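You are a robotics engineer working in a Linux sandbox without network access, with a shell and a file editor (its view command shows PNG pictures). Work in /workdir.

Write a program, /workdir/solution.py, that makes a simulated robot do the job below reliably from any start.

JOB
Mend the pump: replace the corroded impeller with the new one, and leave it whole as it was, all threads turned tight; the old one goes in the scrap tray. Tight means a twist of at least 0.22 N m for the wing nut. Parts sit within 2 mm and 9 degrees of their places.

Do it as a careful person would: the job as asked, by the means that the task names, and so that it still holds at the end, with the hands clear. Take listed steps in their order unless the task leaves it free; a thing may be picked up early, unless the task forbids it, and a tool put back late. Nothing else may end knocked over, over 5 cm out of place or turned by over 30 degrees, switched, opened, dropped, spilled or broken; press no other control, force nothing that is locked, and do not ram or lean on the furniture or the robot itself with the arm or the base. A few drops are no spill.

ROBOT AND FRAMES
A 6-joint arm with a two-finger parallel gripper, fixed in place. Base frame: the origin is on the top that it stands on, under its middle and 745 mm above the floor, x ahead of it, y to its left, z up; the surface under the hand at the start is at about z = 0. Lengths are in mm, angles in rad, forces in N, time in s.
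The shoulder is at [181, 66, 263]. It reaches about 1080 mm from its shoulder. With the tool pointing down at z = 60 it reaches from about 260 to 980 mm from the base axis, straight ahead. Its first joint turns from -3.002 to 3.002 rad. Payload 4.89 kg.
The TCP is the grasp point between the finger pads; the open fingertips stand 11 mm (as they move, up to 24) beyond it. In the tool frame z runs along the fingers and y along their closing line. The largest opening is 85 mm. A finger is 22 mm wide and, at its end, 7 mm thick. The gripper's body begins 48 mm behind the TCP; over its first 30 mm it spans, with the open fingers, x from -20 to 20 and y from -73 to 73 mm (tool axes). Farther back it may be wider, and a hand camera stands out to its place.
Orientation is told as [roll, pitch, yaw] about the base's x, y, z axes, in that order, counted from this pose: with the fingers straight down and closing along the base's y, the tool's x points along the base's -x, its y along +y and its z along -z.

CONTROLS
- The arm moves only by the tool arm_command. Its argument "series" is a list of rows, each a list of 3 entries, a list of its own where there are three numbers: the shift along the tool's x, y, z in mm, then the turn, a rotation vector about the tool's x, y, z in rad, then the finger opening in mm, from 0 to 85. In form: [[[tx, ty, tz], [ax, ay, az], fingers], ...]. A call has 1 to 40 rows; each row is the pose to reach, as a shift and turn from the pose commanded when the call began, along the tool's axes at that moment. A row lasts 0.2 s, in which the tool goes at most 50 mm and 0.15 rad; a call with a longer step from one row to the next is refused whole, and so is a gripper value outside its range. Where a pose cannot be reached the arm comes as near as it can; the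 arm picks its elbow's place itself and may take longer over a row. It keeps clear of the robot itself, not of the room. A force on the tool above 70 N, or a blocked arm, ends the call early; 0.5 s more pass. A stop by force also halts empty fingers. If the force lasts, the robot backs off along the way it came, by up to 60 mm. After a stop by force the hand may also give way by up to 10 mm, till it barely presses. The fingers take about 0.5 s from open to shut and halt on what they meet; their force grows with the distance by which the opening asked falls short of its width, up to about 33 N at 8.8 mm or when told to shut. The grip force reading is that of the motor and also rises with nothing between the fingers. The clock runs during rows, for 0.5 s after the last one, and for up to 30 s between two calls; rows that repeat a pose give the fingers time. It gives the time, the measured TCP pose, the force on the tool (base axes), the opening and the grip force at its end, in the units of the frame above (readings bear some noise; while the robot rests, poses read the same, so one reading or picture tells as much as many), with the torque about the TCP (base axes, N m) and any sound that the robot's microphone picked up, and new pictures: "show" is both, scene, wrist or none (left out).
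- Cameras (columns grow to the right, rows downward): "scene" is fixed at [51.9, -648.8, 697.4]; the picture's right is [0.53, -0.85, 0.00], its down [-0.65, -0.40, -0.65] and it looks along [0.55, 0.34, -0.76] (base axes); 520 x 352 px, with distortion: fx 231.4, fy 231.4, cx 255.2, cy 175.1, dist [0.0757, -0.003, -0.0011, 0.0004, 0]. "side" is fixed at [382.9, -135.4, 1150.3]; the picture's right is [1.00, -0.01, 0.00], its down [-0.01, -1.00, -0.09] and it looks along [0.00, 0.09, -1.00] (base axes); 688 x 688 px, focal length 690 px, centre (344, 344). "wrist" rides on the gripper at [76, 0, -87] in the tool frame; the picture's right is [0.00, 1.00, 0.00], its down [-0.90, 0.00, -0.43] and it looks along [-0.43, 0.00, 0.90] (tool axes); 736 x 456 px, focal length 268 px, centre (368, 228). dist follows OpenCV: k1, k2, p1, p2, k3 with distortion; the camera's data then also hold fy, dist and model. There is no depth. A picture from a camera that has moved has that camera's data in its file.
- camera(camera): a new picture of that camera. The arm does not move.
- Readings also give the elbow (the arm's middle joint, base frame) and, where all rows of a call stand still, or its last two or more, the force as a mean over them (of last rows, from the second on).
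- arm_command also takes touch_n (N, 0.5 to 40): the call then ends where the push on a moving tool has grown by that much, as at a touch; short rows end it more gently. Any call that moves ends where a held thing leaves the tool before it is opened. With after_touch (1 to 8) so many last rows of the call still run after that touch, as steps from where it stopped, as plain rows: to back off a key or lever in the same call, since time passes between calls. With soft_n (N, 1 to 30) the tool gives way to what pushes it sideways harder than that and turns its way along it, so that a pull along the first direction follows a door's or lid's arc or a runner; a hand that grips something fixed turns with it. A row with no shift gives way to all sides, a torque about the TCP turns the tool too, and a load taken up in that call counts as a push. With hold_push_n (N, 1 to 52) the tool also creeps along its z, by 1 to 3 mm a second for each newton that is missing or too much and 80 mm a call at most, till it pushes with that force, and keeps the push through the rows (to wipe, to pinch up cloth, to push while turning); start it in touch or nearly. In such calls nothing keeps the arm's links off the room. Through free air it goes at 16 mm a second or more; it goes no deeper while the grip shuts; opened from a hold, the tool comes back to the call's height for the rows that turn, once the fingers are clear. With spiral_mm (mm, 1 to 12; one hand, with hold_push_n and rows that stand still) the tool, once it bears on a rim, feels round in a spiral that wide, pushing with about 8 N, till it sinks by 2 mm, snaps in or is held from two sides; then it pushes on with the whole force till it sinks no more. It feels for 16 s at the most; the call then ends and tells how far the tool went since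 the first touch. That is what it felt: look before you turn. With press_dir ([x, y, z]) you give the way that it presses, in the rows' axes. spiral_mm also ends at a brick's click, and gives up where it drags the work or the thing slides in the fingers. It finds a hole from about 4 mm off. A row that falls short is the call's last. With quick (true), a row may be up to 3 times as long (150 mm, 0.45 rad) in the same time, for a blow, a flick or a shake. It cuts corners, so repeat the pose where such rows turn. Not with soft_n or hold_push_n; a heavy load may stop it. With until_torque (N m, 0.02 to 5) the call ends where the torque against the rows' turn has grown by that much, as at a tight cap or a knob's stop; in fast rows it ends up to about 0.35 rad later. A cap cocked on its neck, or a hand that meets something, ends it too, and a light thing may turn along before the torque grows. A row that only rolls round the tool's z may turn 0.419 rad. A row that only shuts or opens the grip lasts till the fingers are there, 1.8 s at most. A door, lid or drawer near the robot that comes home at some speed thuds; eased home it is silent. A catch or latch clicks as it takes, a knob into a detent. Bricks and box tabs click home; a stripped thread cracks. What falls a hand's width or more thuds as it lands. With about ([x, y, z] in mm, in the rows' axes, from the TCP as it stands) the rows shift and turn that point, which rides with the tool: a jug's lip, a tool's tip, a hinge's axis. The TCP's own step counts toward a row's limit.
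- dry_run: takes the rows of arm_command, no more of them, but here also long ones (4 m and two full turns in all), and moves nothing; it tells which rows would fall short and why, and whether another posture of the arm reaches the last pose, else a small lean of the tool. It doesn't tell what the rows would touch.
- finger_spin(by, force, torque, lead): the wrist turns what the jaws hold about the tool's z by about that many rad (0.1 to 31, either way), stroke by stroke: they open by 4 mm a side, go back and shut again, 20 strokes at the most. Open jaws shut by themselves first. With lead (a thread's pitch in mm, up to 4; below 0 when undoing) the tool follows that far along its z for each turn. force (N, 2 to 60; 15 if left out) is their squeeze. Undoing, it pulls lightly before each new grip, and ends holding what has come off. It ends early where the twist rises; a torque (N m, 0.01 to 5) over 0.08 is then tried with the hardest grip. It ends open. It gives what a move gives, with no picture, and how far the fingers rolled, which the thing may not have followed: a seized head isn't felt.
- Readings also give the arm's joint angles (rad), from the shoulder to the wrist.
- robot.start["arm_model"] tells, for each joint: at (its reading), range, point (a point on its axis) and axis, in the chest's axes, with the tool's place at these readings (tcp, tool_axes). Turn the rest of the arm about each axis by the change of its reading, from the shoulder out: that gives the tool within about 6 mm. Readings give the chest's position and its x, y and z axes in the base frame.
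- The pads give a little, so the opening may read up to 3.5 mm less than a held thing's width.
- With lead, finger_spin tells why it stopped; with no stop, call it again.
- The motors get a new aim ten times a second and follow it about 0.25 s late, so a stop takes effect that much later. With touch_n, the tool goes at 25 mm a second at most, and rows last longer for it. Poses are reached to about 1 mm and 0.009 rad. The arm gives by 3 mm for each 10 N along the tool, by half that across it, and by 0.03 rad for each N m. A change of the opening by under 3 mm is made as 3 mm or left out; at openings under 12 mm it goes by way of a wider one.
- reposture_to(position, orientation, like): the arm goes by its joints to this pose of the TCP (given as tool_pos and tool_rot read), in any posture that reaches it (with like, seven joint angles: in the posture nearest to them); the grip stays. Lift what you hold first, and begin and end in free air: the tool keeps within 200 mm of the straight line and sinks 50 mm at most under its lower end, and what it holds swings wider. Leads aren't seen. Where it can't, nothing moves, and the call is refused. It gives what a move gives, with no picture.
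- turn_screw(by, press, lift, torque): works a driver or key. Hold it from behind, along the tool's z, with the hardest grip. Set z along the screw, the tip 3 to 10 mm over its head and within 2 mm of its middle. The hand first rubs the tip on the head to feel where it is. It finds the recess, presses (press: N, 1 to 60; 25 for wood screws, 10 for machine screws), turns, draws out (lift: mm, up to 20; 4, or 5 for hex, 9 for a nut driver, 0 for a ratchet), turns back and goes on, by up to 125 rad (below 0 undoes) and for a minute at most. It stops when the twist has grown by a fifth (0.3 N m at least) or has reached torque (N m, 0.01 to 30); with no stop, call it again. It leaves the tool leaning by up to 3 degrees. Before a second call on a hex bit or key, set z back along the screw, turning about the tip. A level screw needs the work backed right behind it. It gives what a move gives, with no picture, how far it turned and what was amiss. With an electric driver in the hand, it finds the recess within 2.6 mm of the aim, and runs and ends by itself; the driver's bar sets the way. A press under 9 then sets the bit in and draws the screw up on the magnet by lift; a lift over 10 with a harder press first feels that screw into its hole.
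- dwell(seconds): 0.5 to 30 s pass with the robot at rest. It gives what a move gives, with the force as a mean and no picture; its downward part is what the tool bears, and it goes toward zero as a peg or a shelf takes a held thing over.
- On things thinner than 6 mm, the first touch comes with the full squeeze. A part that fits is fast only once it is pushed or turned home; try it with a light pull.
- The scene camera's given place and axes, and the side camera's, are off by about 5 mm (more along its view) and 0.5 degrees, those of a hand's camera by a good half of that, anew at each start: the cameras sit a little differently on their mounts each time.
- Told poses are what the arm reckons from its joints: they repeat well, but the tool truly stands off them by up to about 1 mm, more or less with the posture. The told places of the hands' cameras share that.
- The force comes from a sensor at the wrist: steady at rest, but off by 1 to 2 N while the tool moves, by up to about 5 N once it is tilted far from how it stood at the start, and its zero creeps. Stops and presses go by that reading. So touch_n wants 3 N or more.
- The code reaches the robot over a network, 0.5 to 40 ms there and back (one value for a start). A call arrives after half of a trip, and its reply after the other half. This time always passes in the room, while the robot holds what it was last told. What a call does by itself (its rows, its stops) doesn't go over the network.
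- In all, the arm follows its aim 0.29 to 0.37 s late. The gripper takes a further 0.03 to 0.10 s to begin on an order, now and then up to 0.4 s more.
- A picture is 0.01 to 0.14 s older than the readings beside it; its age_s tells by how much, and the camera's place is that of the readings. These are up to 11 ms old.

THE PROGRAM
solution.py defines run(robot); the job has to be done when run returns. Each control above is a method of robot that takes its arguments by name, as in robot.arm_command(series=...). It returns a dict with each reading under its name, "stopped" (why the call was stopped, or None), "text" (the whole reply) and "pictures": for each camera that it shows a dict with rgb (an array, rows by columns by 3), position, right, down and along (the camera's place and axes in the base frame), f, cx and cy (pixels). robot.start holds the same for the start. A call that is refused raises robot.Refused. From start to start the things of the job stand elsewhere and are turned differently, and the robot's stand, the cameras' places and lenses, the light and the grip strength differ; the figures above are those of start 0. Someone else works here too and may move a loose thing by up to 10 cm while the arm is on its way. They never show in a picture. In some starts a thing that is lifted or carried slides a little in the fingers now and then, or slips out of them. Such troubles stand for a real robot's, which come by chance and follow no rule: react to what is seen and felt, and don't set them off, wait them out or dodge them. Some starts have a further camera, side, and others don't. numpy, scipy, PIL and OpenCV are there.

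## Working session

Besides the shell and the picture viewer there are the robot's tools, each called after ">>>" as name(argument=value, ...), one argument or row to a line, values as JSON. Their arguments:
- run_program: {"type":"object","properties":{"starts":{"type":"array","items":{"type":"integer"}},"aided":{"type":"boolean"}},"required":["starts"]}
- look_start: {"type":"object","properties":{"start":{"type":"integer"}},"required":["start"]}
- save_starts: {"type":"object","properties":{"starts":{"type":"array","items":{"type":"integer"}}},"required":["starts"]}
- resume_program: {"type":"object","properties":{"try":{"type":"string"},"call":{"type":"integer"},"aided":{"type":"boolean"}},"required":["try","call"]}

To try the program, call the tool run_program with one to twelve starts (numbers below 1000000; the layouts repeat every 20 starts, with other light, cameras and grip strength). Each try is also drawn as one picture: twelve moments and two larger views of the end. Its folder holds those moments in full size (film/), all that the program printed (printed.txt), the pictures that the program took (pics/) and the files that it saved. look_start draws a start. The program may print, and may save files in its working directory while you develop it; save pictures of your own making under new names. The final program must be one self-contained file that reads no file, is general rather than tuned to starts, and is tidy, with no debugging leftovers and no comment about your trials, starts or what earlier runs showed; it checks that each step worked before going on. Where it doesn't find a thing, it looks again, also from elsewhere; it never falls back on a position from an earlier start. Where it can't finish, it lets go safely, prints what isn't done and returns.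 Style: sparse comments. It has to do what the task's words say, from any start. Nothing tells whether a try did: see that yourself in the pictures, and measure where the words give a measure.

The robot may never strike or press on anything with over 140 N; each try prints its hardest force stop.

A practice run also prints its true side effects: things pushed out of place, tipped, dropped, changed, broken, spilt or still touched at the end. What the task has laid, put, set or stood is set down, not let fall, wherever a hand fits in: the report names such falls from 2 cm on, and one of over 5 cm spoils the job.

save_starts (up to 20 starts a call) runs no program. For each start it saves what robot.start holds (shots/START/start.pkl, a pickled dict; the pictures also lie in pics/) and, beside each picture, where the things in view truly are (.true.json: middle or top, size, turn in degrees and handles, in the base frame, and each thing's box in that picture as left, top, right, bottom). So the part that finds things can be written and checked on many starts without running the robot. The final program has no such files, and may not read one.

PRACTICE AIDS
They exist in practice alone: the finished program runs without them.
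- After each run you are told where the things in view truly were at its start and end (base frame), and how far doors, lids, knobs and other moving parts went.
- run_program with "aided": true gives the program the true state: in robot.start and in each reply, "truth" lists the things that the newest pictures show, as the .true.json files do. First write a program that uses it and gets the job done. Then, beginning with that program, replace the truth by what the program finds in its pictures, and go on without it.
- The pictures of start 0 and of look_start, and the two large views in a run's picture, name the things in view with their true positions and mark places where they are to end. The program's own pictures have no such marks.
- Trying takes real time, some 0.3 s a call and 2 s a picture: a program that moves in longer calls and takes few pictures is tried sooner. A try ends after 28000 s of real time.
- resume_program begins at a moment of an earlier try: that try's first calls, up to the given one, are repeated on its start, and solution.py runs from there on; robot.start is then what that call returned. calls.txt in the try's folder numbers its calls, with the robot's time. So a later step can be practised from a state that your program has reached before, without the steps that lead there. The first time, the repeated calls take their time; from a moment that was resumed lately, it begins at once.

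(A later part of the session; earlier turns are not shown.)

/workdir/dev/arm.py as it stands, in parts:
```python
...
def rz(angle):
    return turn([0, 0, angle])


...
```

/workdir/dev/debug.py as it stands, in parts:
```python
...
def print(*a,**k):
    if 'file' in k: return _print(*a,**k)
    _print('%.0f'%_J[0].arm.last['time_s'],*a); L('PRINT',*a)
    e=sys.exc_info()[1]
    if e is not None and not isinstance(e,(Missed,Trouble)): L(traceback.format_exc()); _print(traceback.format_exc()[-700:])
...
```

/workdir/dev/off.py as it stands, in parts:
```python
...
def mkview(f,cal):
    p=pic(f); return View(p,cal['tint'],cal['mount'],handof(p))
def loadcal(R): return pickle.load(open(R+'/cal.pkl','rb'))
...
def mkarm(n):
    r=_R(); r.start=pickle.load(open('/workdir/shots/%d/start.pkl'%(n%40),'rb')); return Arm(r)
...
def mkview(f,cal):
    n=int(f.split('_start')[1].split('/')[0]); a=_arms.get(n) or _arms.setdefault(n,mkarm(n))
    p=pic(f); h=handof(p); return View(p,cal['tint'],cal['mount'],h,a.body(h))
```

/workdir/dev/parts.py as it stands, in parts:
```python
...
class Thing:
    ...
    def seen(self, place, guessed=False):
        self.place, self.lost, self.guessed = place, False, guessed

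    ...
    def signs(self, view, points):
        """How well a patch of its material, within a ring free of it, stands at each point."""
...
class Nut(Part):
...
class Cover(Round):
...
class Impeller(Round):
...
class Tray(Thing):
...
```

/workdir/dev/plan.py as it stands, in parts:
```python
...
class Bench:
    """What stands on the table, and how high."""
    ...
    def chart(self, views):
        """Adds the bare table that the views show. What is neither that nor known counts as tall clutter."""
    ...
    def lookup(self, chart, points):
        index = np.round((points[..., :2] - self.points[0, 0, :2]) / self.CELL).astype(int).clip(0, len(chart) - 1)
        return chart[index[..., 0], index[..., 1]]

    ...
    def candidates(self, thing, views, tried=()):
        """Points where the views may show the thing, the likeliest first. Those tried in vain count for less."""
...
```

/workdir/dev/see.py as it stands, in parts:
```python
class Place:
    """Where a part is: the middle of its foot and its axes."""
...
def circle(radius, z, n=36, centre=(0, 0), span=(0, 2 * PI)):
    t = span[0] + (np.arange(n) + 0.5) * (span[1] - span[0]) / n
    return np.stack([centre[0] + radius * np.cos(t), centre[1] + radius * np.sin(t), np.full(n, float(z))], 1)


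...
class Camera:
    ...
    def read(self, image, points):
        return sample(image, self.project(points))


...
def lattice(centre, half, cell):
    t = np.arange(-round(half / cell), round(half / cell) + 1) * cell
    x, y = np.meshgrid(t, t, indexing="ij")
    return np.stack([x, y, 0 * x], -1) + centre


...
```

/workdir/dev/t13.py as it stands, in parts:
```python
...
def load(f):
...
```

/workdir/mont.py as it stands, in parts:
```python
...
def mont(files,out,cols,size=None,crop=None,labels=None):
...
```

```bash
cd /workdir && cat dev/parts.py
```

```text
def nut_faces():
    """The wing nut as quads that run anticlockwise seen from outside."""
    quads = []
    section = [(7.5, 0), (7.3, 11), (3.6, 11), (3.6, 0)]
    for low, high in zip(section, section[1:] + section[:1]):
        a, b = circle(*low, 16), circle(*high, 16)
        quads += list(np.stack([a, np.roll(a, -1, 0), np.roll(b, -1, 0), b], 1))
    wing = np.array([(7, 0, 1.5), (16, 0, 9), (17, 0, 19), (13.5, 0, 22), (9, 0, 20), (6, 0, 11)], float)
    a, b = wing - [0, 2, 0], wing + [0, 2, 0]
    sides = [a[[0, 1, 2, 3]], a[[0, 3, 4, 5]], b[[3, 2, 1, 0]], b[[5, 4, 3, 0]]]
    sides += list(np.stack([b, np.roll(b, -1, 0), np.roll(a, -1, 0), a], 1)[:5])
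    quads = np.array(quads + sides + [q * [-1, -1, 1] for q in sides])
    normals = np.cross(quads[:, 2] - quads[:, 0], quads[:, 3] - quads[:, 1])
    return quads, normals / np.linalg.norm(normals, axis=1)[:, None]


def drum(radius, low, high, centre=(0, 0)):
    return np.vstack([circle(radius, z, 10 + int(radius / 3), centre) for z in (low, high)])


def attitudes(spins):
    return [rz(a) @ turn([tilt, 0, 0]) @ rz(spin - a) for tilt in np.radians([0, 25, 50, 72, 92, 115, 135, 158, 180])
            for a in np.linspace(0, 2 * PI, 1 + int(17 * math.sin(tilt)), endpoint=False) for spin in spins]


def best_spin(place, period, score):
    return max((Place(place.pos, place.axes @ rz(spin)) for spin in np.arange(0, period, 0.02)), key=score)


class Patch:
    """The part of a picture round a thing, for comparing with drawings of it."""

    def __init__(self, thing, view, point):
        self.thing, self.view, self.zoom = thing, view, min(1.0, 25 / thing.radius)
        self.scale = self.zoom * view.picture["f"] / max(60.0, (point - view.origin) @ view.camera()[1][2])
        self.unit = self.scale * thing.radius
        half = int(1.82 * self.unit) + 3
        self.corner, self.size = np.round(self.zoom * view.project(point)) - half, (2 * half + 1,) * 2
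        warp = np.float32([[self.zoom, 0, -self.corner[0]], [0, self.zoom, -self.corner[1]]])
        self.shown, self.clear = (cv2.warpAffine(cv2.GaussianBlur(m, (0, 0), 0.6 / self.zoom - 0.5), warp, self.size)
                                  for m in (thing.material(view) * view.clear, view.clear))

    def draw(self, place):
        canvas = np.zeros(3 * np.array(self.size), np.uint8)
        self.thing.paint(canvas, place, self.view.origin, lambda points: np.round(
            ((self.zoom * self.view.project(points) - self.corner) * 3 + 1) * 16).astype(np.int32))
        small = cv2.resize(canvas, self.size, interpolation=cv2.INTER_AREA)
        return cv2.GaussianBlur(small.astype(np.float32) / 255, (0, 0), 0.8)

    def likeness(self, place):
        """How well a drawing of the thing at that place agrees, and the share of it that is in sight."""
        drawn = self.draw(place)
        weight = self.clear * cv2.GaussianBlur(drawn, (0, 0), 0.18 * self.unit).clip(0, 0.02)
        total = weight.sum() + 1e-6
        a, b = (m - (m * weight).sum() / total for m in (drawn, self.shown))
        agreement = (a * b * weight).sum() / math.sqrt((a * a * weight).sum() * (b * b * weight).sum() + 1e-9)
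        return agreement, (drawn * self.clear).sum() / (drawn.sum() + 1e-6)

    def slide(self, place):
        """The best likeness for any small shift of the drawing, and that shift in space."""
        reach = int(0.59 * self.unit) + 1
        drawn = self.draw(place)[reach:-reach, reach:-reach]
        _, best, _, (u, v) = cv2.minMaxLoc(cv2.matchTemplate(self.shown, drawn, cv2.TM_CCOEFF_NORMED))
        return best, np.array([u - reach, v - reach, 0]) @ self.view.camera()[1] / self.scale


class Thing:
    """solids are rounded boxes (x, y, half x, half y, radius, top) about the middle of its foot."""

    def __init__(self, name):
        self.name, self.place, self.lost, self.guessed, self.failed = name, None, True, False, []

    def seen(self, place, guessed=False):
        self.place, self.lost, self.guessed = place, False, guessed

    @property
    def centre(self):
        return self.place([0, 0, self.middle])

    @property
    def body(self):
        return self.place, self.solids

    def signs(self, view, points):
        """How well a patch of its material, within a ring free of it, stands at each point."""
        image, score = self.material(view), np.zeros(points.shape[:-1])
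        some = view.read(cv2.blur(image, (9, 9)), points) > 0.1
        near, (inner, outer) = points[some][:, None], self.blob
        core = np.vstack([circle(inner, 0, 12), circle(0.65 * inner, 0, 6)])
        score[some] = view.read(image, near + core).mean(-1) - view.read(image, near + circle(outer, 0, 16)).mean(-1)
        return score.clip(0)


# A way to grip a part that isn't the plain one. askew bounds the angle between the tool and its axis; cant tips the
# closing line. A "firm" grip can turn it, in a "loose" one it swings, a "rough" one only carries it to a freer place.
Handle = collections.namedtuple("Handle", "yaws pinch depth width askew kind cost cant", defaults=("firm", 0.0, 0.0))


class Part(Thing):
    """A thing to be carried. hold, opening and width belong to its plain grasp; righting is the greatest
    tilt at which it can be set down to end upright; sure is the likeness from which it counts as found."""

    def __init__(self, name):
        super().__init__(name)
        self.grasp, self.in_hand, self.grip = None, None, 0.0

    @property
    def body(self):
        if self.place.tilt < 0.1:
            return self.place, self.solids
        top = self.place(self.points)[:, 2].max()
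        return Place(at(self.centre, 0), np.eye(3)), [(0, 0, 0, 0, self.radius, top)]

    @property
    def light(self):
        return self.weight < 2

    def plain_yaws(self, place):
        return place.yaw, PI

    def about(self, centre, axes):
        return Place(centre - self.middle * axes[:, 2], axes)

    def match(self, views, seeds, free, tries=1, doubt=lambda place: 0):
        """The place at which drawings of it look most like the pictures, and their likeness."""
        centre = np.mean([seed([0, 0, self.middle]) for seed in seeds], 0)
        views = [view for view in views if view.read(view.clear, centre + circle(8, 0, 8)).mean() > 0.7] or views
        patches = [Patch(self, view, centre) for view in views]
        steps = np.diag([math.sqrt(self.radius / 17)] * 3 + [0.08] * 3)[free]

        def rough(seed):
            scores, shifts = zip(*(patch.slide(seed) for patch in patches))
            middle = seed([0, 0, self.middle])
            points = [middle + s if 2 in free else v.onto(middle + s, middle[2]) for v, s in zip(views, shifts)]
            return self.about(np.mean(points, 0), seed.axes), np.mean(scores)

        def polish(guess):
            def unlikeness(x):
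                scores, shares = np.transpose([p.likeness(guess.nudged(x @ steps, self.middle)) for p in patches])
                return -(scores @ shares) / max(shares.sum(), 0.5 * len(patches))
            simplex = np.vstack([np.zeros(len(free)), np.eye(len(free))])
            result = optimize.minimize(unlikeness, simplex[0], method="Nelder-Mead",
                                       options=dict(initial_simplex=simplex, xatol=0.04, fatol=1e-3, maxfev=500))
            return guess.nudged(result.x @ steps, self.middle), -result.fun

        guesses = [place for place, _ in sorted(map(rough, seeds), key=lambda r: -r[1])]
        flipped = [place for place in guesses if place.axes[:, 2] @ guesses[0].axes[:, 2] < -0.5]
        overturned = [place for place in guesses if place.tilt > 3]
        guesses = guesses[:tries] + flipped[:tries // 3] + overturned[:tries // 4]
        return max(map(polish, guesses), key=lambda r: r[1] - doubt(r[0]))

    def refit(self, views, place):
        """Its place if it has at most been shifted and turned on its level, else None."""
        turns = PI / 12 * (np.arange(12) if place.tilt < 0.1 else np.arange(-2, 3))
        centre = place([0, 0, self.middle])
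        place, score = self.match(views, [self.about(centre, rz(a) @ place.axes) for a in turns], [0, 1, 5])
        return place if score > 0.68 else None

    def marks(self, views, place):
        """From 0 to 1, how well its inner features bear out the place."""
        return 0.0

    def examine(self, views, centre, bench, grace):
        """Its place in any attitude near centre, or None. grace lowers the likeness that is asked for."""
        def doubt(place):
            points = place(self.points)
            unsupported = max(bench.rise(points, -4, self), -bench.rise(points, 4, self))
            missed = sum(grasp.start.axes[:, 2] @ place.axes[:, 2] > 0.8 for grasp in self.failed)
            return 0.005 * np.clip(unsupported - 4, 0, 12) + 0.02 * missed - 0.1 * self.marks(views, place)

        def resting(place):
            return Place(place.pos + np.clip(bench.rise(place(self.points), -4, self), -20, 20) * UP, place.axes)

        for view in views:
            view.clear = view.clear * bench.unhidden(view, centre[2] - self.middle + 6, self)
        reach = np.full(3, 12 + 0.7 * self.radius)
        points = centre + box_points(-reach, reach, reach[0] / 10)
        points = points[points[:, 2] > 4]
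        centre = points[np.prod([self.signs(view, points) for view in views], 0).argmax()]
        seeds = [resting(self.about(centre, axes)) for axes in attitudes(self.spins)]
        anyhow = list(range(6))
        free, _ = self.match(views, seeds, anyhow, 7, doubt)
        centre, spins = free([0, 0, self.middle]), np.r_[self.spins, self.spins[1:] - np.diff(self.spins) / 2]
        free, score = self.match(views, [self.about(centre, free.axes @ rz(s)) for s in spins], anyhow, 2, doubt)
        flat, flat_score = self.match(views, [self.about(centre, rz(s)) for s in spins], [0, 1, 2, 5])
        place = flat if free.tilt < 0.14 or flat_score - doubt(flat) > score - doubt(free) - 0.02 else free
        if max(score, flat_score) + 0.1 * self.marks(views, place) < self.sure - grace:
            return None
        sunk = bench.rise(place(self.points), -2, self)
        return Place(place.pos + sunk * (abs(sunk) < 4) * UP, place.axes)


class Nut(Part):
    quads, normals = nut_faces()
    solids = [(0, 0, 0, 0, 18, 22)]
    points = np.unique(np.vstack([quads, (quads + np.roll(quads, 1, 1)) / 2]).reshape(-1, 3).round(2), axis=0)
    radius, middle, blob, spins = 17, 9.0, (6.5, 27), np.arange(8) * PI / 8
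    hold, opening, width, weight, righting, sure = 36.0, 22, 4, 0.2, 0.5, 0.72

    def material(self, view):
        return view.steel

    def paint(self, canvas, place, eye, pixels):
        """Steel looks grey where it mirrors the room, not the table."""
        quads, normals = place(self.quads), self.normals @ place.axes.T
        sight = quads.mean(1) - eye
        far = np.linalg.norm(sight, axis=1)
        facing = (sight * normals).sum(1) / far
        shade = 0.25 + 0.75 * ramp(sight[:, 2] / far - 2 * facing * normals[:, 2], -0.45, 0.15)
        corners = pixels(quads)
        for i in np.argsort(-far):
            if facing[i] < 0:
                cv2.fillConvexPoly(canvas, corners[i], int(255 * shade[i]), cv2.LINE_8, 4)

    def handles(self):
        x, y, _ = self.place.axes.T
        if abs(y[2]) < 0.65:
            yield Handle(bearing(y) + PI / 2 + np.array([0, -0.3, 0.3, -0.6, 0.6]), (0, 0, 6.5), 4, 15, (0, 2.3))
        if abs(x[2]) < 0.45:
            yield Handle([bearing(x) + PI / 2], (0, 0, 14), 4 + 17 * abs(x[2]), 33, (0, 2.3), cost=0.5)


ON_A_LEVEL = (5, 5, 0.01, 1e-4, 1e-4, 0.2)


class Round(Part):
    """A part made of convex pieces, with a round neck to grip."""

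    def paint(self, canvas, place, eye, pixels):
        for piece in self.pieces:
            cv2.fillConvexPoly(canvas, cv2.convexHull(pixels(place(piece))), 255, cv2.LINE_8, 4)

    def level_yaws(self):
        """The yaws at which the fingers close square to its axis."""
        axis = self.place.axes[:, 2]
        return np.arange(12) * PI / 12 if abs(axis[2]) > 0.985 else [bearing(axis)]

    def refit(self, views, place):
        if place.tilt > 0.1:
            in_sight = views[0].read(views[0].clear, place(self.points)).mean() > 0.75
            return super().refit(views, place) if in_sight else None
        guess = self.rough(views, place)
        if guess is not None:
            place, share = fit_place(views, self.edges, guess, ON_A_LEVEL, self.reaches)
            return place if share > self.least else None


class Cover(Round):
    solids = [(0, 0, 0, 0, 46, 19), (0, 0, 0, 0, 30, 22), (0, 0, 0, 0, 20, 52), (0, 0, 68, 0, 12, 10),
              (0, -59, 12, 18, 0, 29)]
    pieces = [drum(46, 0, 17), drum(20, 17, 52), drum(12, 0, 10, (68, 0)), drum(12, 0, 10, (-68, 0)),
              box_points((-68, -10, 0), (68, 10, 10), 50), drum(13, 40, 76, (0, 16)) @ turn([-PI / 2, 0, 0])]
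    points = np.vstack(pieces)
    edges = Outline(("warmth", arc(14.8, 52, 40)), ("warmth", arc(12.2, 9.7, 24, (68, 0), (2.1, -2.1))),
                    ("warmth", arc(12.2, 9.7, 24, (-68, 0), (PI + 2.1, PI - 2.1))))
    radius, middle, blob, spins = 82, 27.0, (38, 100), np.arange(14) * PI / 7
    hold, opening, width, weight, righting, sure = 54.0, 64, 40, 4.7, 0.42, 0.98
    reaches, least, play = (6, 3, 2), 0.45, (3, 0.2, 3, 0.005, 0.005, 0.1)
    twist = None

    def material(self, view):
        shown = np.maximum(view.blue, view.brass)
        return np.maximum(shown, ndimage.binary_erosion(ndimage.binary_fill_holes(shown > 0.5)))

    def plain_yaws(self, place):
        """Once it has come off the pump, it is gripped from the side that served there."""
        return (place.yaw, PI) if self.twist is None else (place.yaw + self.twist, 2 * PI)

    def handles(self):
        """The neck; if that is down, the outlet or a lug, whichever doesn't point at the table."""
        u, v, _ = self.place.axes.T
        if self.place.tilt < 2.2:
            yield Handle(self.level_yaws(), (0, 0, 43), 9, 40, (0, 0.8))
        for pinch, out, across, width, cost in (((0, -62, 16), -v, u, 26, 0), ((68, 0, 5), u, v, 24, 1.5),
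                                                ((-68, 0, 5), -u, v, 24, 1.5)):
            if self.place.tilt > 1.2 and out[2] > -0.3 and abs(across[2]) < 0.7:
                yaw, cant = bearing(across) - PI / 2, math.asin(across[2])
                yield Handle([yaw], pinch, 12, width, (0, PI), "loose", cost + 3 * abs(cant), cant * heading(yaw))

    def marks(self, views, place):
        """The outlet ends in a brass band, and a neck that faces the camera shows its ring."""
        band, ring = place(circle(8, 72, 12, (0, 16)) @ turn([-PI / 2, 0, 0])), place(circle(14, 52, 24))
        sights = [view.origin - ring[0] for view in views]
        rings = [view.read(cv2.dilate(view.brass, np.ones((7, 7))), ring).mean() for view, sight in zip(views, sights)
                 if sight @ place.axes[:, 2] > 0.4 * np.linalg.norm(sight)]
        return float(ramp(max(view.read(view.brass, band).mean() for view in views), 0.1, 0.5)
                     - ramp(max(rings, default=1), 0.4, 0.1))

    def spun(self, views, place):
        """The place turned about its axis till the lugs and the outlet lie where they are seen."""
        lugs = np.vstack([circle(7, 10, 8, (u, 0)) for u in (-68, -55, 55, 68)])
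        beside = np.array([(u, v, 10) for u in (-68, -60, 60, 68) for v in (-19, 19)])
        outlet = np.array([(u, v, 27) for u in (-6, 0, 6) for v in (-73, -78)])
        return best_spin(place, 2 * PI, lambda p: 0.15 * p.axes[:, 0] @ place.axes[:, 0] + sum(
            2 * view.read(view.blue, p(lugs)).mean() - view.read(view.blue, p(beside)).mean()
            + view.read(view.brass, p(outlet)).mean() for view in views))

    def rough(self, views, before):
        score, top = find_ring(views[:1], before([0, 0, 52]), 45)
        return self.spun(views, Place(top - 52 * UP, before.axes)) if score > 0.2 else None

    def examine(self, views, centre, bench, grace):
        """While its ring faces up, that tells more than its outline."""
        score, top = max((find_ring(views, centre + dz * UP, 70) for dz in range(-30, 61, 5)), key=lambda r: r[0])
        ring, share = fit_place(views, RING, Place(top, np.eye(3)), (5, 5, 5, 0.3, 0.3, 1e-4), (6, 4, 3, 2))
        if score > 0.2 and share > 0.5:
            guess = self.spun(views, Place(ring([0, 0, -52]), ring.axes))
            place, share = fit_place(views, self.edges, guess, (5, 5, 5, 0.1, 0.1, 0.1), (8, 6, 3, 2))
            if share > 0.6:
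                return place if place.tilt > 0.1 else Place(place([0, 0, 52]) - 52 * UP, rz(place.yaw))
        return super().examine(views, centre, bench, grace)


class Impeller(Round):
    solids = [(0, 0, 0, 0, 31, 10), (0, 0, 0, 0, 12, 25)]
    pieces = [np.vstack([drum(31, 0, 4), circle(24, 10, 18)]), drum(12, 0, 25)]
    points = np.vstack(pieces + [drum(12, 13, 19)])
    radius, middle, blob, spins = 31, 6.0, (22, 40), np.zeros(1)
    hold, opening, width, weight, righting, sure = 35.5, 46, 24, 1.5, 1.8, 0.85
    reaches, least, play = (4, 2, 1.5), 0.3, (0.12, 0.05, 3, 0.005, 0.005, 0.1)

    def __init__(self, name, colour):
        super().__init__(name)
        self.colour = colour
        rim = (colour, arc(31.2, 4, 40))
        self.rim, self.edges = Outline(rim), Outline(rim, *[("light", edge[::-1]) for edge in square(8.2, 24.4)])

    def material(self, view):
        return cv2.morphologyEx(getattr(view, self.colour), cv2.MORPH_CLOSE, np.ones((7, 7), np.uint8))

    def plain_yaws(self, place):
        return place.yaw, PI / 8

    def handles(self):
        if self.place.tilt < 1.2:
            yield Handle(self.level_yaws(), (0, 0, 19), 5, 24, (0, 0.6))
        else:
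            yield Handle(self.level_yaws(), (0, 0, 2), 10, 62, (0, PI))

    def marks(self, views, place):
        """The bore shows dark on whichever face is up."""
        z = 25 * (place.axes[2, 2] > 0)
        bore, face = (np.array([view.read(view.light, place(circle(r, z, 12))) for view in views]) for r in (2.5, 8.5))
        return float(ramp(1 - bore.mean(1) / (face.min(1) + 1), 0, 0.4).mean())

    def rough(self, views, before):
        view = views[0]
        points = lattice(before([0, 0, self.middle]), 40, 1.5)
        best = peaks(ndimage.gaussian_filter(self.signs(view, points), 3), points, 0.3, 200)
        if not best:
            return None
        guess = Place(at(best[0][1], before.pos[2]), np.eye(3))
        foot = fit_place([view], self.rim, guess, ON_A_LEVEL, (12, 6, 3))[0].pos
        inside, outside = (np.vstack(square(side, 24.4, side / 2 - 3.2)) for side in (6.2, 10.4))
        return best_spin(Place(foot, np.eye(3)), PI / 2, lambda place: (
            view.read(view.light, place(outside)) - view.read(view.light, place(inside))).mean())


class Tray(Thing):
    solids = [(0, 0, 53, 63, 0, 4), (-52, 0, 0, 62, 3.5, 28), (52, 0, 0, 62, 3.5, 28), (0, -62, 52, 0, 3.5, 28),
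              (0, 62, 52, 0, 3.5, 28)]
    radius, middle, blob = 85, 20.0, (48, 100)

    def material(self, view):
        return view.red

    def refit(self, views, place):
        points = lattice(at(place.pos, 26), 190, 2)
        red = np.mean([view.read(view.red, points) for view in views], 0)
        best = (0.0, None)
        for yaw in np.arange(60) * PI / 60:
            beyond = (np.abs(lattice(np.zeros(3), 104, 2) @ rz(yaw))[..., :2] - [56, 66]).max(-1)
            inside, outside = (beyond > -18) & (beyond < 0), (beyond > 0) & (beyond < 15)
            score = spread(red, (inside / inside.sum() - outside / outside.sum()).astype(np.float32))
            if score.max() > best[0]:
                best = (score.max(), Place(at(points.reshape(-1, 3)[score.argmax()], 0), rz(yaw)))
        return best[1] if best[0] > 0.5 else None

    def examine(self, views, centre, bench, grace):
        return self.refit(views, Place(centre, np.eye(3)))
```

```bash
cd /workdir && sed -n 70,81p runs/047_start116/log.txt | cut -c1-170; sed -n 140,152p runs/047_start107/log.txt | cut -c1-170; sed -n 70,81p runs/047_start100/log.txt | cut -c1-170; cat mont.py; cat dev/see.py | sed -n 1,140p
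```

```text
 199.4 #59 SABOTAGE first wing nut at [ 331. -267.   39.] 0 0
 199.4 #60 run/_leaf 3  [332.4, -266.3, 38.5] [0.0, -0.0, 2.35] w 12.2 F [-0.05, -0.51, 0.88] Tz -0.01    
 200.8 #61 run/_leaf 6 {'touch_n': 6} [332.3, -266.5, 68.1] [0.0, -0.0, 2.35] w 12.2 F [0.7, -0.8, -0.6] Tz -0.03    
 202.6 #62 run/_leaf 35 {'touch_n': 8} [350.1, -434.7, 99.1] [0.0, -0.0, 2.35] w 12.2 F [0.3, 0.2, 0.4] Tz -0.01    
 210.3 #63 run/_leaf 3  [350.1, -434.7, 99.0] [0.0, -0.0, 2.35] w 0.0 F [0.2, 0.22, 0.46] Tz -0.01    
 211.7 #64 run/_leaf 1  [350.1, -434.8, 99.1] [0.0, -0.0, 2.35] w 0.0 F [0.19, 0.17, 0.46] Tz -0.02    
 212.5 #65 run/_leaf 0 {'seconds': 2} [350.1, -434.7, 99.0] [0.0, -0.0, 2.35] w 0.0 F [0.19, 0.17, 0.43] Tz -0.01    
 212.5 #67 sweeps/look_round 17  [310.0, -434.0, 329.9] [0.0, 0.0, 3.14] w 85.1 F [0.43, -0.26, 0.29] Tz 0.0    d013_look_round
 219.1 #69 sweeps/look_round 20  [362.8, -472.0, 329.7] [-0.0, 0.0, -1.24] w 85.1 F [0.35, -0.36, 0.16] Tz -0.01    d014_look_round
 223.8 #71 sweeps/look_round 20  [381.7, -409.5, 329.5] [-0.01, 0.0, 0.66] w 85.1 F [0.28, -0.32, 0.0] Tz 0.0    d015_look_round
 228.6 #71   > candidates first wing nut [[297.0, -195.0, 9.0], [353.0, -35.0, 9.0], [161.0, -515.0, 169.0]] 2.1s
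 228.6 #73 _look_closely/look_closely 23  [191.4, -290.1, 167.8] [0.0, 0.0, -1.05] w 85.1 F [0.3, 0.0, 0.6] Tz 0.0    
 385.0 #120 SABOTAGE first wing nut at [351. -56.  39.] 0 0
 385.0 #121 run/_leaf 3  [350.2, -55.3, 39.3] [0.0, 0.0, 1.5] w 12.0 F [0.47, -0.37, 0.44] Tz -0.01    
 386.5 #122 run/_leaf 6 {'touch_n': 6} [350.1, -55.0, 69.0] [0.0, 0.0, 1.5] w 12.0 F [0.2, 0.0, 0.1] Tz -0.03    
 388.4 #123 run/_leaf 35 {'touch_n': 8} [486.7, -156.6, 98.9] [0.0, 0.0, 1.5] w 12.0 F [-0.5, -0.1, 0.2] Tz -0.02    
 396.1 #124 run/_leaf 3  [486.6, -156.6, 98.8] [0.0, 0.0, 1.5] w 0.0 F [-0.39, 0.03, 0.18] Tz -0.01    
 397.6 #125 run/_leaf 1  [486.6, -156.6, 98.8] [0.0, 0.0, 1.5] w 0.0 F [-0.39, 0.0, 0.2] Tz -0.02    
 398.5 #126 run/_leaf 0 {'seconds': 2} [486.6, -156.6, 98.8] [0.0, 0.0, 1.5] w 0.0 F [-0.43, -0.01, 0.21] Tz -0.02    
 398.5 #128 sweeps/look_round 17  [499.4, -118.3, 330.5] [0.0, 0.0, 1.25] w 85.1 F [0.15, -0.68, 0.1] Tz -0.03    d031_look_round
 405.2 #130 sweeps/look_round 20  [518.4, -180.8, 330.0] [0.0, 0.0, -0.65] w 85.1 F [0.3, 0.2, 0.5] Tz -0.01    d032_look_round
 410.0 #132 sweeps/look_round 20  [453.5, -179.4, 329.5] [0.0, 0.0, -2.55] w 85.1 F [0.26, -0.15, 0.13] Tz -0.01    d033_look_round
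 414.8 #132   > candidates first wing nut [[82.0, -85.0, 9.0], [406.0, -389.0, 169.0], [330.0, -285.0, 25.0]] 1.9s
 414.8 #134 _look_closely/look_closely 24  [126.1, -221.4, 184.5] [-0.0, -0.0, -2.61] w 85.1 F [0.2, -0.3, 0.4] Tz -0.01    d034_look_closely
 422.8 #135    dry _look_closely/look_closely row 5, 6 (row 5: the arm would meet the robot's body; short by 10.0 mm and 0.07 rad; no cl
 201.4 #59 SABOTAGE first wing nut at [491. 100.  39.] 0 0
 201.4 #60 run/_leaf 3  [490.7, 99.6, 39.2] [-0.0, -0.0, -2.74] w 12.0 F [0.36, 0.16, 0.2] Tz 0.0    
 202.8 #61 run/_leaf 6 {'touch_n': 6} [490.5, 100.3, 69.1] [-0.0, -0.0, -2.74] w 12.0 F [0.6, 0.3, -0.7] Tz -0.01    
 204.7 #62 run/_leaf 35 {'touch_n': 8} [644.7, 31.9, 99.6] [-0.0, -0.0, -2.74] w 12.0 F [-0.6, 0.1, 0.3] Tz -0.02    
 212.4 #63 run/_leaf 3  [644.7, 31.9, 99.5] [-0.0, -0.0, -2.74] w 0.0 F [-0.56, 0.16, 0.06] Tz -0.02    
 213.8 #64 run/_leaf 1  [644.7, 31.9, 99.5] [-0.0, -0.0, -2.74] w 0.0 F [-0.53, 0.21, 0.03] Tz -0.02    
 214.7 #65 run/_leaf 0 {'seconds': 2} [644.7, 31.9, 99.5] [-0.0, -0.0, -2.74] w 0.0 F [-0.52, 0.25, 0.08] Tz -0.02    
 214.7 #67 sweeps/look_round 17  [623.6, -3.0, 330.1] [0.01, 0.0, -2.08] w 85.2 F [0.4, 0.23, -0.2] Tz -0.01    d013_look_round
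 221.3 #69 sweeps/look_round 20  [683.1, 24.8, 330.5] [0.0, 0.0, -0.18] w 85.2 F [0.06, 0.19, 0.01] Tz -0.02    d014_look_round
 226.0 #71 sweeps/look_round 20  [637.5, 70.8, 329.9] [-0.0, -0.0, 1.72] w 85.2 F [0.18, 0.54, 0.2] Tz -0.01    d015_look_round
 230.8 #71   > candidates first wing nut [[554.0, -73.0, 19.0]] 2.0s
 230.8 #73 _look_closely/look_closely 24  [631.9, -37.4, 128.4] [-0.0, -0.0, -0.52] w 85.2 F [0.0, 0.5, 0.2] Tz 0.0    
import sys, numpy as np
from PIL import Image, ImageDraw
def mont(files,out,cols,size=None,crop=None,labels=None):
    ims=[]
    for i,f in enumerate(files):
        im=Image.open(f).convert('RGB') if isinstance(f,str) else Image.fromarray(f)
        if crop: im=im.crop(crop)
        if size: im=im.resize(size,Image.LANCZOS)
        ImageDraw.Draw(im).text((3,3),str(labels[i]) if labels else (f[-28:] if isinstance(f,str) else str(i)),fill=(255,255,0))
        ims.append(im)
    w=max(i.size[0] for i in ims);h=max(i.size[1] for i in ims)
    rows=(len(ims)+cols-1)//cols
    M=Image.new('RGB',(w*cols,h*rows))
    for i,im in enumerate(ims): M.paste(im,((i%cols)*w,(i//cols)*h))
    M.save(out)

def shots(R,t0,t1):
    import re
    out=[]
    for l in open('/workdir/runs/'+R+'/log.txt'):
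        m=re.search(r'(d\d\d\d_\w+)',l)
        try: t=float(l.split()[0])
        except: continue
        if m and t0<=t<=t1: out.append('/workdir/runs/'+R+'/'+m.group(1)+'.png')
    return out


class Place:
    """Where a part is: the middle of its foot and its axes."""

    def __init__(self, pos, axes):
        self.pos, self.axes = np.array(pos, float), axes

    @property
    def yaw(self):
        return math.atan2(self.axes[1, 0] - self.axes[0, 1], self.axes[0, 0] + self.axes[1, 1])

    @property
    def tilt(self):
        return math.acos(min(1.0, self.axes[2, 2]))

    def __call__(self, points):
        return self.pos + np.asarray(points, float) @ self.axes.T

    def local(self, points):
        return (np.asarray(points, float) - self.pos) @ self.axes

    def within(self, frame):
        return Place((self.pos - frame.pos) @ frame.axes, frame.axes.T @ self.axes)

    def carried(self, frame):
        return Place(frame.pos + frame.axes @ self.pos, frame.axes @ self.axes)

    def nudged(self, change, pivot=0.0):
        axes = turn(change[3:]) @ self.axes
        return Place(self.pos + change[:3] + pivot * (self.axes[:, 2] - axes[:, 2]), axes)


def circle(radius, z, n=36, centre=(0, 0), span=(0, 2 * PI)):
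    t = span[0] + (np.arange(n) + 0.5) * (span[1] - span[0]) / n
    return np.stack([centre[0] + radius * np.cos(t), centre[1] + radius * np.sin(t), np.full(n, float(z))], 1)


def arc(radius, z, n, centre=(0, 0), span=(0, 2 * PI)):
    half = (span[1] - span[0]) / n / 2
    return circle(radius, z, n + 1, centre, (span[0] - half, span[1] + half))


def square(side, z, margin=1.2):
    edge = np.linspace([side / 2, margin - side / 2, z], [side / 2, side / 2 - margin, z], 6)
    return [edge @ rz(k * PI / 2).T for k in range(4)]


def ramp(x, zero, one):
    return np.clip((x - zero) / (one - zero), 0, 1)


def chroma(rgb):
    logs = np.log(cv2.GaussianBlur(rgb.astype(np.float32), (0, 0), 0.6) + 8)
    return logs[..., 0] - logs[..., 1], logs[..., 2] - logs[..., 1]


class Camera:
    """The geometry of a picture; mount corrects the camera's told place and axes."""

    def __init__(self, picture, mount=np.zeros(6)):
        self.picture, self.mount = picture, mount
        self.told = Rotation.from_matrix([picture[k] for k in ("right", "down", "along")]).as_matrix()

    def camera(self, mount=None):
        mount = self.mount if mount is None else mount
        return self.picture["position"] + mount[:3] @ self.told, turn(mount[3:]) @ self.told

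    @property
    def origin(self):
        return self.camera()[0]

    def project(self, points, mount=None):
        origin, axes = self.camera(mount)
        p = self.picture
        q = (np.asarray(points, float) - origin) @ axes.T
        depth = np.maximum(q[..., 2], 1e-3)
        x, y = np.clip(q[..., 0] / depth, -30, 30), np.clip(q[..., 1] / depth, -30, 30)
        if p.get("dist") is not None:
            k1, k2, p1, p2, k3 = p["dist"]
            r2 = np.minimum(x * x + y * y, 3)
            radial = 1 + r2 * (k1 + r2 * (k2 + r2 * k3))
            x, y = (x * radial + 2 * p1 * x * y + p2 * (r2 + 2 * x * x),
                    y * radial + p1 * (r2 + 2 * y * y) + 2 * p2 * x * y)
        return np.stack([p["cx"] + p["f"] * x - 0.5, p["cy"] + (p.get("fy") or p["f"]) * y - 0.5], -1)

    def rays(self, uv):
        p = self.picture
        flat = (uv + 0.5 - [p["cx"], p["cy"]]) / p["f"]
        return np.concatenate([flat, np.ones_like(flat[..., :1])], -1) @ self.camera()[1]

    def coarse(self, test):
        """The picture of a test that is made on every fourth ray."""
        rows, columns = self.picture["rgb"].shape[:2]
        rays = self.rays(np.stack(np.meshgrid(np.arange(1.5, columns, 4), np.arange(1.5, rows, 4)), -1))
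        return cv2.resize(test(rays / np.linalg.norm(rays, axis=-1)[..., None]).astype(np.float32), (columns, rows))

    def onto(self, point, z):
        """The point at height z that lies on the same line of sight."""
        origin = self.origin
        return origin + (point - origin) * (z - origin[2]) / (point[2] - origin[2])

    def read(self, image, points):
        return sample(image, self.project(points))


def common_colours(a, b):
    counts = ndimage.gaussian_filter(np.histogram2d(a, b, 101, [[-0.505, 0.505]] * 2)[0], 1.5)
    return [colour[:2] for _, colour in peaks(counts, lattice(np.zeros(3), 0.5, 0.01), -0.5, 0.13, 2)]


def wood_tint(picture, pump=None):
    """The table's colour: the commonest round the pump, or else the warmer of table and floor."""
    a, b = chroma(picture["rgb"])
    if pump is None:
        return max(common_colours(a.ravel(), b.ravel()), key=lambda colour: colour[0] - colour[1])
    uv = Camera(picture).project(np.vstack([circle(r, 0, 2 * r, pump) for r in range(110, 240, 4)]))
    uv = uv[sample(np.ones(a.shape), uv) > 0.99]
    return common_colours(sample(a, uv), sample(b, uv))[0]


class View(Camera):
    """A picture with maps of its materials, told apart by how their colours differ from the table's."""

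    def __init__(self, picture, tint, mount=np.zeros(6), hand=None, body=None):
        super().__init__(picture, mount)
        rgb = picture["rgb"].astype(np.float32)
        a, b = chroma(rgb)
        a, b = a - np.float32(tint[0]), b - np.float32(tint[1])
        self.light = rgb[..., 1]
        self.warmth = rgb[..., 0] * math.exp(-tint[0]) - rgb[..., 2] * math.exp(-tint[1])
        self.clear = np.ones(a.shape, np.float32)
        if hand is not None:
            for box in hand_boxes(hand.grip)[:FINGER_BOXES]:
                corners = hand.pos + box_points(*box, 1000) @ hand.axes.T
                hull = cv2.convexHull(self.project(corners).astype(np.float32))
                cv2.fillConvexPoly(self.clear, np.round(hull).astype(np.int32), 0)
            self.clear = cv2.erode(self.clear, np.ones((9, 9), np.uint8))
        if body is not None:
            body = body - self.origin
```

```bash
cd /workdir && cat > dev/t23.py <<'E'
import sys,json,glob,numpy as np,cv2
sys.path.insert(0,'/workdir'); from mont import mont
from PIL import Image
ims=[]
for R,tag,p in (('047_start116','d013',(332,-265,9)),('047_start107','d031',(351,-56,9)),('047_start100','d013',(491,100,9))):
    best=[]
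    for f in sorted(glob.glob('/workdir/runs/%s/d*_look*.json'%R)):
        if f.split('/')[-1][:4]<tag: continue
        d=json.load(open(f)); q=(np.array(p)-d['position'])@np.array([d['right'],d['down'],d['along']]).T
        if q[2]<30: continue
        u,v=d['cx']+d['f']*q[0]/q[2],d['cy']+d['f']*q[1]/q[2]
        if 20<u<716 and 20<v<440: best.append((np.linalg.norm(q),f,u,v))
    for r,f,u,v in best[:3]+sorted(best)[:1]:
        im=np.array(Image.open(f[:-5]+'.png')); cv2.circle(im,(int(u),int(v)),18,(255,0,0),1)
        im=np.pad(im,((120,120),(120,120),(0,0)))[int(v):int(v)+240,int(u):int(u)+240]; ims.append(im)
mont(ims,'/workdir/v/a.png',4,size=(300,300))
E
python3 dev/t23.py
```

```text
(no output)
```

View /workdir/v/a.png

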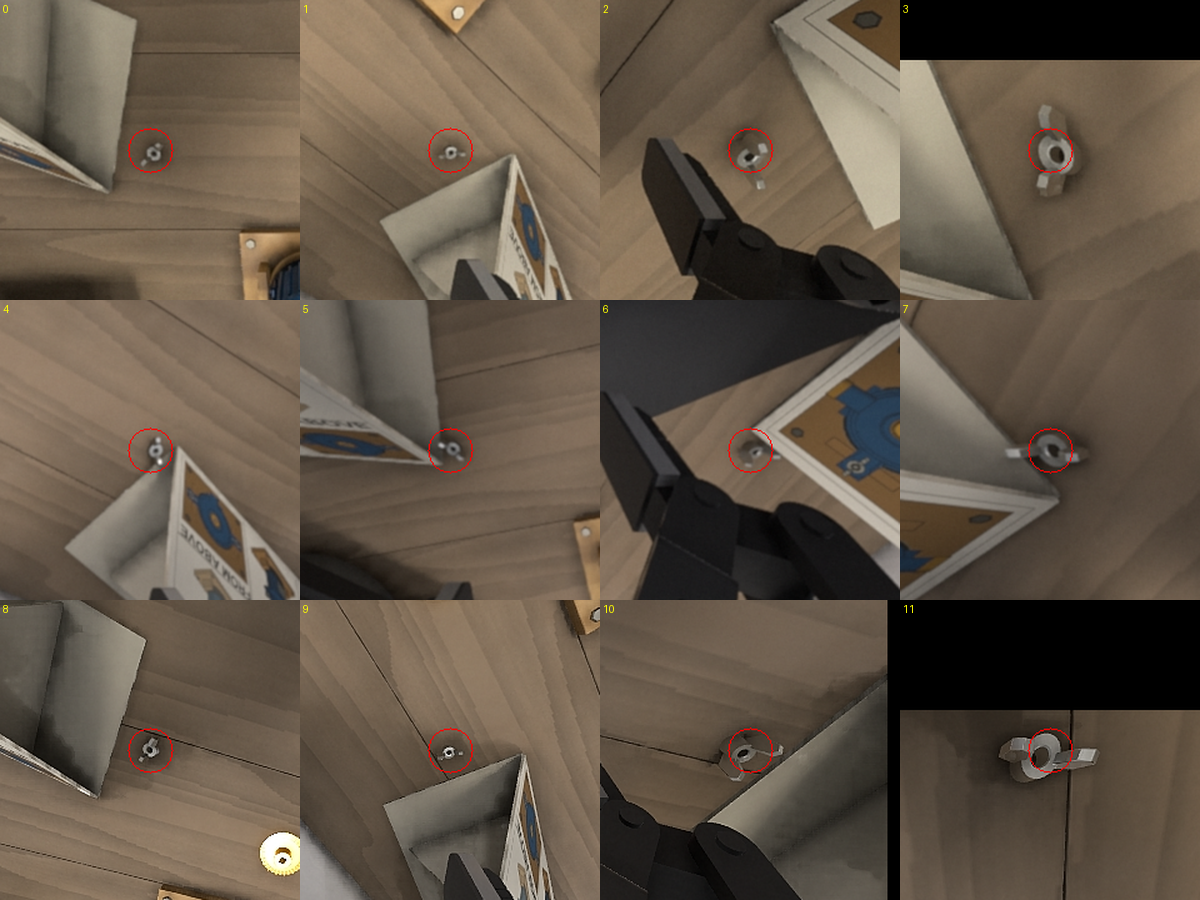

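```bash
cd /workdir && cat dev/off.py; sed -n 140,263p dev/see.py
```

```text
import sys,json,glob,time,os,pickle
sys.path.insert(0,'/workdir')
from PIL import Image
from mont import mont
for part in ('arm','see','parts','plan'):
    if os.path.exists('/workdir/dev/%s.py'%part): exec(open('/workdir/dev/%s.py'%part).read())
np.set_printoptions(precision=2,suppress=True,linewidth=200)
def pic(f):
    d=json.load(open(f.replace('.png','.json')))
    p={k:(np.array(v,float) if isinstance(v,list) else v) for k,v in d.items()}
    p['rgb']=np.array(Image.open(f).convert('RGB')); return p
def handof(p):
    A=Rotation.from_euler('xyz',p['tool_rot']).as_matrix(); y=math.atan2(A[1,0]-A[0,1],A[0,0]+A[1,1])
    return Pose(p['tool_pos'],y,p['width'],Rotation.from_matrix(A@rz(-y)).as_rotvec())
def files(R,*tags): return sorted(f for t in tags for f in glob.glob(R+'/d???_'+t+'.png'))
def things(p,name): return [o for o in json.loads(p['truth']) if o['name']==name]
def tplace(o):
    y=math.radians(o['yaw']); q=np.array(o.get('centre',o.get('top')),float)
    if o['name']=='pump cover': q=q+rz(y)@[0,15,0]
    if 'centre' in o: q[2]-=o['size'][2]/2
    return Place(q,rz(y))
RUNS=sorted(glob.glob('/workdir/runs/01[567]_*'))
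def mkview(f,cal):
    p=pic(f); return View(p,cal['tint'],cal['mount'],handof(p))
def loadcal(R): return pickle.load(open(R+'/cal.pkl','rb'))
def overlay(v,pts,scale=3,half=70,col=(255,0,255),img=None):
    uv=v.project(pts); c=np.round((uv.max(0)+uv.min(0))/2).astype(int)
    M=np.float32([[scale,0,-(c[0]-half)*scale],[0,scale,-(c[1]-half)*scale]])
    src=v.picture['rgb'] if img is None else np.repeat((img.clip(0,1)*255).astype(np.uint8)[...,None],3,2)
    im=cv2.warpAffine(src,M,(2*half*scale,)*2,flags=cv2.INTER_CUBIC)
    for q in uv: cv2.circle(im,tuple(np.round((q-c+half)*scale*16).astype(int)),12,col,-1,cv2.LINE_AA,4)
    return im
class _R: pass
def mkarm(n):
    r=_R(); r.start=pickle.load(open('/workdir/shots/%d/start.pkl'%(n%40),'rb')); return Arm(r)
_arms={}
def mkview(f,cal):
    n=int(f.split('_start')[1].split('/')[0]); a=_arms.get(n) or _arms.setdefault(n,mkarm(n))
    p=pic(f); h=handof(p); return View(p,cal['tint'],cal['mount'],h,a.body(h))
            body = body - self.origin
            grazing = np.sqrt(((body ** 2).sum(1) - 62 ** 2).clip(0))
            self.clear *= self.coarse(lambda rays: (rays @ body.T < grazing).all(-1))
        self.wood = ramp(np.hypot(a, b), 0.13, 0.07) * self.clear
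        self.tan = ramp(np.hypot(a - 0.07, b + 0.21), 0.14, 0.08) * self.clear
        self.blue = ramp(b - a, 0.45, 0.7) * ramp(b, 0.15, 0.25) * self.clear
        self.brass = ramp(-b, 0.27, 0.4) * ramp(a, 0.36, 0.26) * self.clear
        self.red = ramp(a, 0.3, 0.45) * ramp(b, -0.2, -0.08) * self.clear
        self.green = ramp(-a, 0.17, 0.25) * ramp(-a - b, 0.1, 0.18) * ramp(b, -0.2, -0.1) * self.clear
        grey = ramp(b - a, 0, 0.28) * ramp(b - a, 0.6, 0.4) * ramp(np.abs(a + b), 0.25, 0.15) * self.clear
        self.steel = cv2.morphologyEx(grey, cv2.MORPH_OPEN, np.ones((3, 3), np.uint8))


def sample(image, uv):
    values = ndimage.map_coordinates(image, [uv[..., 1].ravel(), uv[..., 0].ravel()], order=1)
    return values.reshape(uv.shape[:-1])


def lattice(centre, half, cell):
    t = np.arange(-round(half / cell), round(half / cell) + 1) * cell
    x, y = np.meshgrid(t, t, indexing="ij")
    return np.stack([x, y, 0 * x], -1) + centre


def disc(radius, cell, inner=-1.0):
    r = np.linalg.norm(lattice(np.zeros(3), radius, cell), axis=-1)
    kernel = ((r <= radius) & (r > inner)).astype(np.float32)
    return kernel / kernel.sum()


def spread(image, kernel):
    return cv2.filter2D(image.astype(np.float32), -1, kernel, borderType=cv2.BORDER_CONSTANT)


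def peaks(score, points, least, gap, most=6):
    score, found = score.copy(), []
    while len(found) < most and score.max() > least:
        i = np.unravel_index(score.argmax(), score.shape)
        found.append((float(score[i]), points[i]))
        score[np.linalg.norm(points - points[i], axis=-1) < gap] = -1
    return found


def find_pump(views):
    """Likely places of the pump's axis: a blue column on a tan board with bare table round it."""
    points = lattice(np.zeros(3), 900, 10)
    column = np.vstack([circle(25, z, 4) for z in (70, 105, 140, 170)])
    total = np.zeros(points.shape[:2])
    for view in views:
        def share(image, shape, where):
            return view.read(image, where[..., None, :] + shape).mean(-1)
        blue = view.read(cv2.blur(view.blue, (5, 5)), points + 140 * UP) > 0.3
        near = points[blue]
        total[blue] += (share(view.blue, column, near) ** 2 * (0.05 + share(view.tan, circle(68, 16, 24), near))
                        * (0.05 + share(view.wood, circle(150, 0, 24), near)))
    return [point for _, point in peaks(total, points, 0.01, 120, 3)]


def find_ring(views, centre, half):
    """The cover's ring, a thin bright line within blue, at the height of centre: (score, place of its middle)."""
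    points, scores = lattice(centre, half, 1.0), []
    for view in views:
        red, blue = view.read(view.picture["rgb"][..., 0].astype(np.float32), points), view.read(view.blue, points)
        gleam = ramp(red / (ndimage.grey_opening(red, 7) + 5), 1.15, 1.6) * (1 - blue)
        scores.append(spread(gleam, disc(15, 1, 12)) * spread(blue, disc(20, 1, 17)))
    return (peaks(np.mean(scores, 0), points, 0, 50, 1) or [(0, centre)])[0]


class Outline:
    """Edges of a part. Seen from above, the named picture is higher to the left of each edge."""

    def __init__(self, *runs):
        self.points = np.vstack([(run[1:] + run[:-1]) / 2 for _, run in runs])
        self.ahead = np.vstack([run[1:] for _, run in runs])
        self.images = np.concatenate([[name] * (len(run) - 1) for name, run in runs])

    def snap(self, view, project, reach):
        uv = project(self.points)
        along = project(self.ahead) - uv
        normal = np.stack([-along[:, 1], along[:, 0]], 1) / np.linalg.norm(along, axis=1)[:, None]
        steps = np.arange(-reach - 2, reach + 2.1, 0.5)
        lines = uv[:, None] + normal[:, None] * steps[:, None]
        values = np.zeros(lines.shape[:2])
        for name in set(self.images):
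            gain = 1 if name in ("light", "warmth") else 60
            values[self.images == name] = gain * sample(getattr(view, name), lines[self.images == name])
        drop = -ndimage.gaussian_filter1d(values, 1.5, axis=1, order=1, mode="nearest")
        best = 4 + (drop * np.exp(-0.5 * (steps / (1.3 * reach)) ** 2))[:, 4:-4].argmax(1)
        before, top, after = (drop[np.arange(len(uv)), best + k] for k in (-1, 0, 1))
        bend = np.maximum(2 * top - before - after, 1e-6)
        offset = steps[best] + 0.25 * np.clip((after - before) / bend, -1, 1)
        shown = sample(view.clear, lines).min(1) > 0.5
        return uv + normal * offset[:, None], normal, shown & (top > 1.2) & (top >= np.maximum(before, after)), shown


def fit_outline(views, outline, project, freedom, reaches=(6, 3, 2)):
    """Parameters that lay the outline on its edges, and the share of what shows that lies on one."""
    freedom = np.array(freedom, float)
    x = np.zeros(len(freedom))
    for reach in reaches:
        snaps = [outline.snap(view, lambda p: project(x * freedom, view, p), reach) for view in views]

        def misses(y):
            return np.concatenate([((project(y * freedom, view, outline.points) - uv) * normal).sum(1)[good]
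                                   for view, (uv, normal, good, _) in zip(views, snaps)])
        x = optimize.least_squares(lambda y: np.r_[np.arcsinh(misses(y) / 0.3), y], x, x_scale=1.0).x
    shown = np.concatenate([snap[3] for snap in snaps])
    return x * freedom, float((np.abs(misses(x)) < 1.1).sum() / max(shown.sum(), 0.4 * len(shown)))


def fit_place(views, outline, guess, freedom, reaches):
    change, share = fit_outline(views, outline, lambda x, view, p: view.project(guess.nudged(x)(p)), freedom, reaches)
    return guess.nudged(change), share


RING = Outline(("warmth", arc(14.8, 0, 48)))


def calibrate(views, centre):
    """The hand camera's error of mounting and the pump's axis, from the ring seen from many sides."""
    def project(x, view, points):
        return view.project(centre + [x[6], x[7], 0] + points * (1 + x[8]), x[:6])
    x, share = fit_outline(views, RING, project, [4, 4, 4, 0.006, 0.006, 0.006, 10, 10, 0.02], (12, 8, 4, 2))
    return x[:6], centre + [x[6], x[7], 0], share
```

```bash
cd /workdir && cat > dev/t24.py <<'E'
exec(open('/workdir/dev/off.py').read())
ims=[]
for R,first,p in (('047_start116',13,(332,-265,9)),('047_start107',31,(351,-56,9)),('047_start100',13,(491,100,9))):
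    R='/workdir/runs/'+R; cal=loadcal(R); n=int(R.split('start')[1]); arm=mkarm(n)
    V=lambda ks:[mkview(glob.glob(R+'/d%03d_*.png'%k)[0],cal) for k in ks]
    ex=pickle.load(open(sorted(glob.glob(R+'/ex*.pkl'))[-1],'rb'))
    th=[Nut("first wing nut"),Nut("second wing nut"),Cover("cover"),Tray("scrap tray"),Impeller("corroded impeller","green"),Impeller("new impeller","brass")]
    for t,(nm,pl) in zip(th,ex['things']):
        if pl is not None: t.seen(Place(*pl))
    b=Bench(Place(cal['c'],rz(cal['yaw'])),th,arm); b.chart(V([1,2,3])); vs=V(range(first,first+3)); b.chart(vs)
    p=np.array(p,float); near=lattice(p,8,2)
    print('bulk',b.lookup(b.bulk,p),'bare',b.lookup(b.bare,p),'signs',[round(float(th[0].signs(v,near).max()),2) for v in vs],np.round(b.candidates(th[0],vs)).tolist())
    im=(np.dstack([b.bulk,b.bare,getattr(b,'wood',b.clutter)])*200).astype(np.uint8); i=np.round((p[:2]-b.points[0,0,:2])/4).astype(int); cv2.circle(im,(int(i[1]),int(i[0])),5,(255,255,255),1); ims.append(im)
mont(ims,'/workdir/v/a.png',3,size=(500,500))
E
python3 dev/t24.py
```

```text
bulk True bare False signs [0.89, 0.0, 0.78] [[297.0, -195.0, 9.0], [353.0, -35.0, 9.0], [161.0, -515.0, 169.0]]
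bulk True bare False signs [0.76, 0.0, 0.78] [[82.0, -85.0, 9.0], [406.0, -389.0, 169.0], [330.0, -285.0, 25.0]]
bulk True bare False signs [0.74, 0.0, 0.69] [[554.0, -73.0, 19.0]]
```

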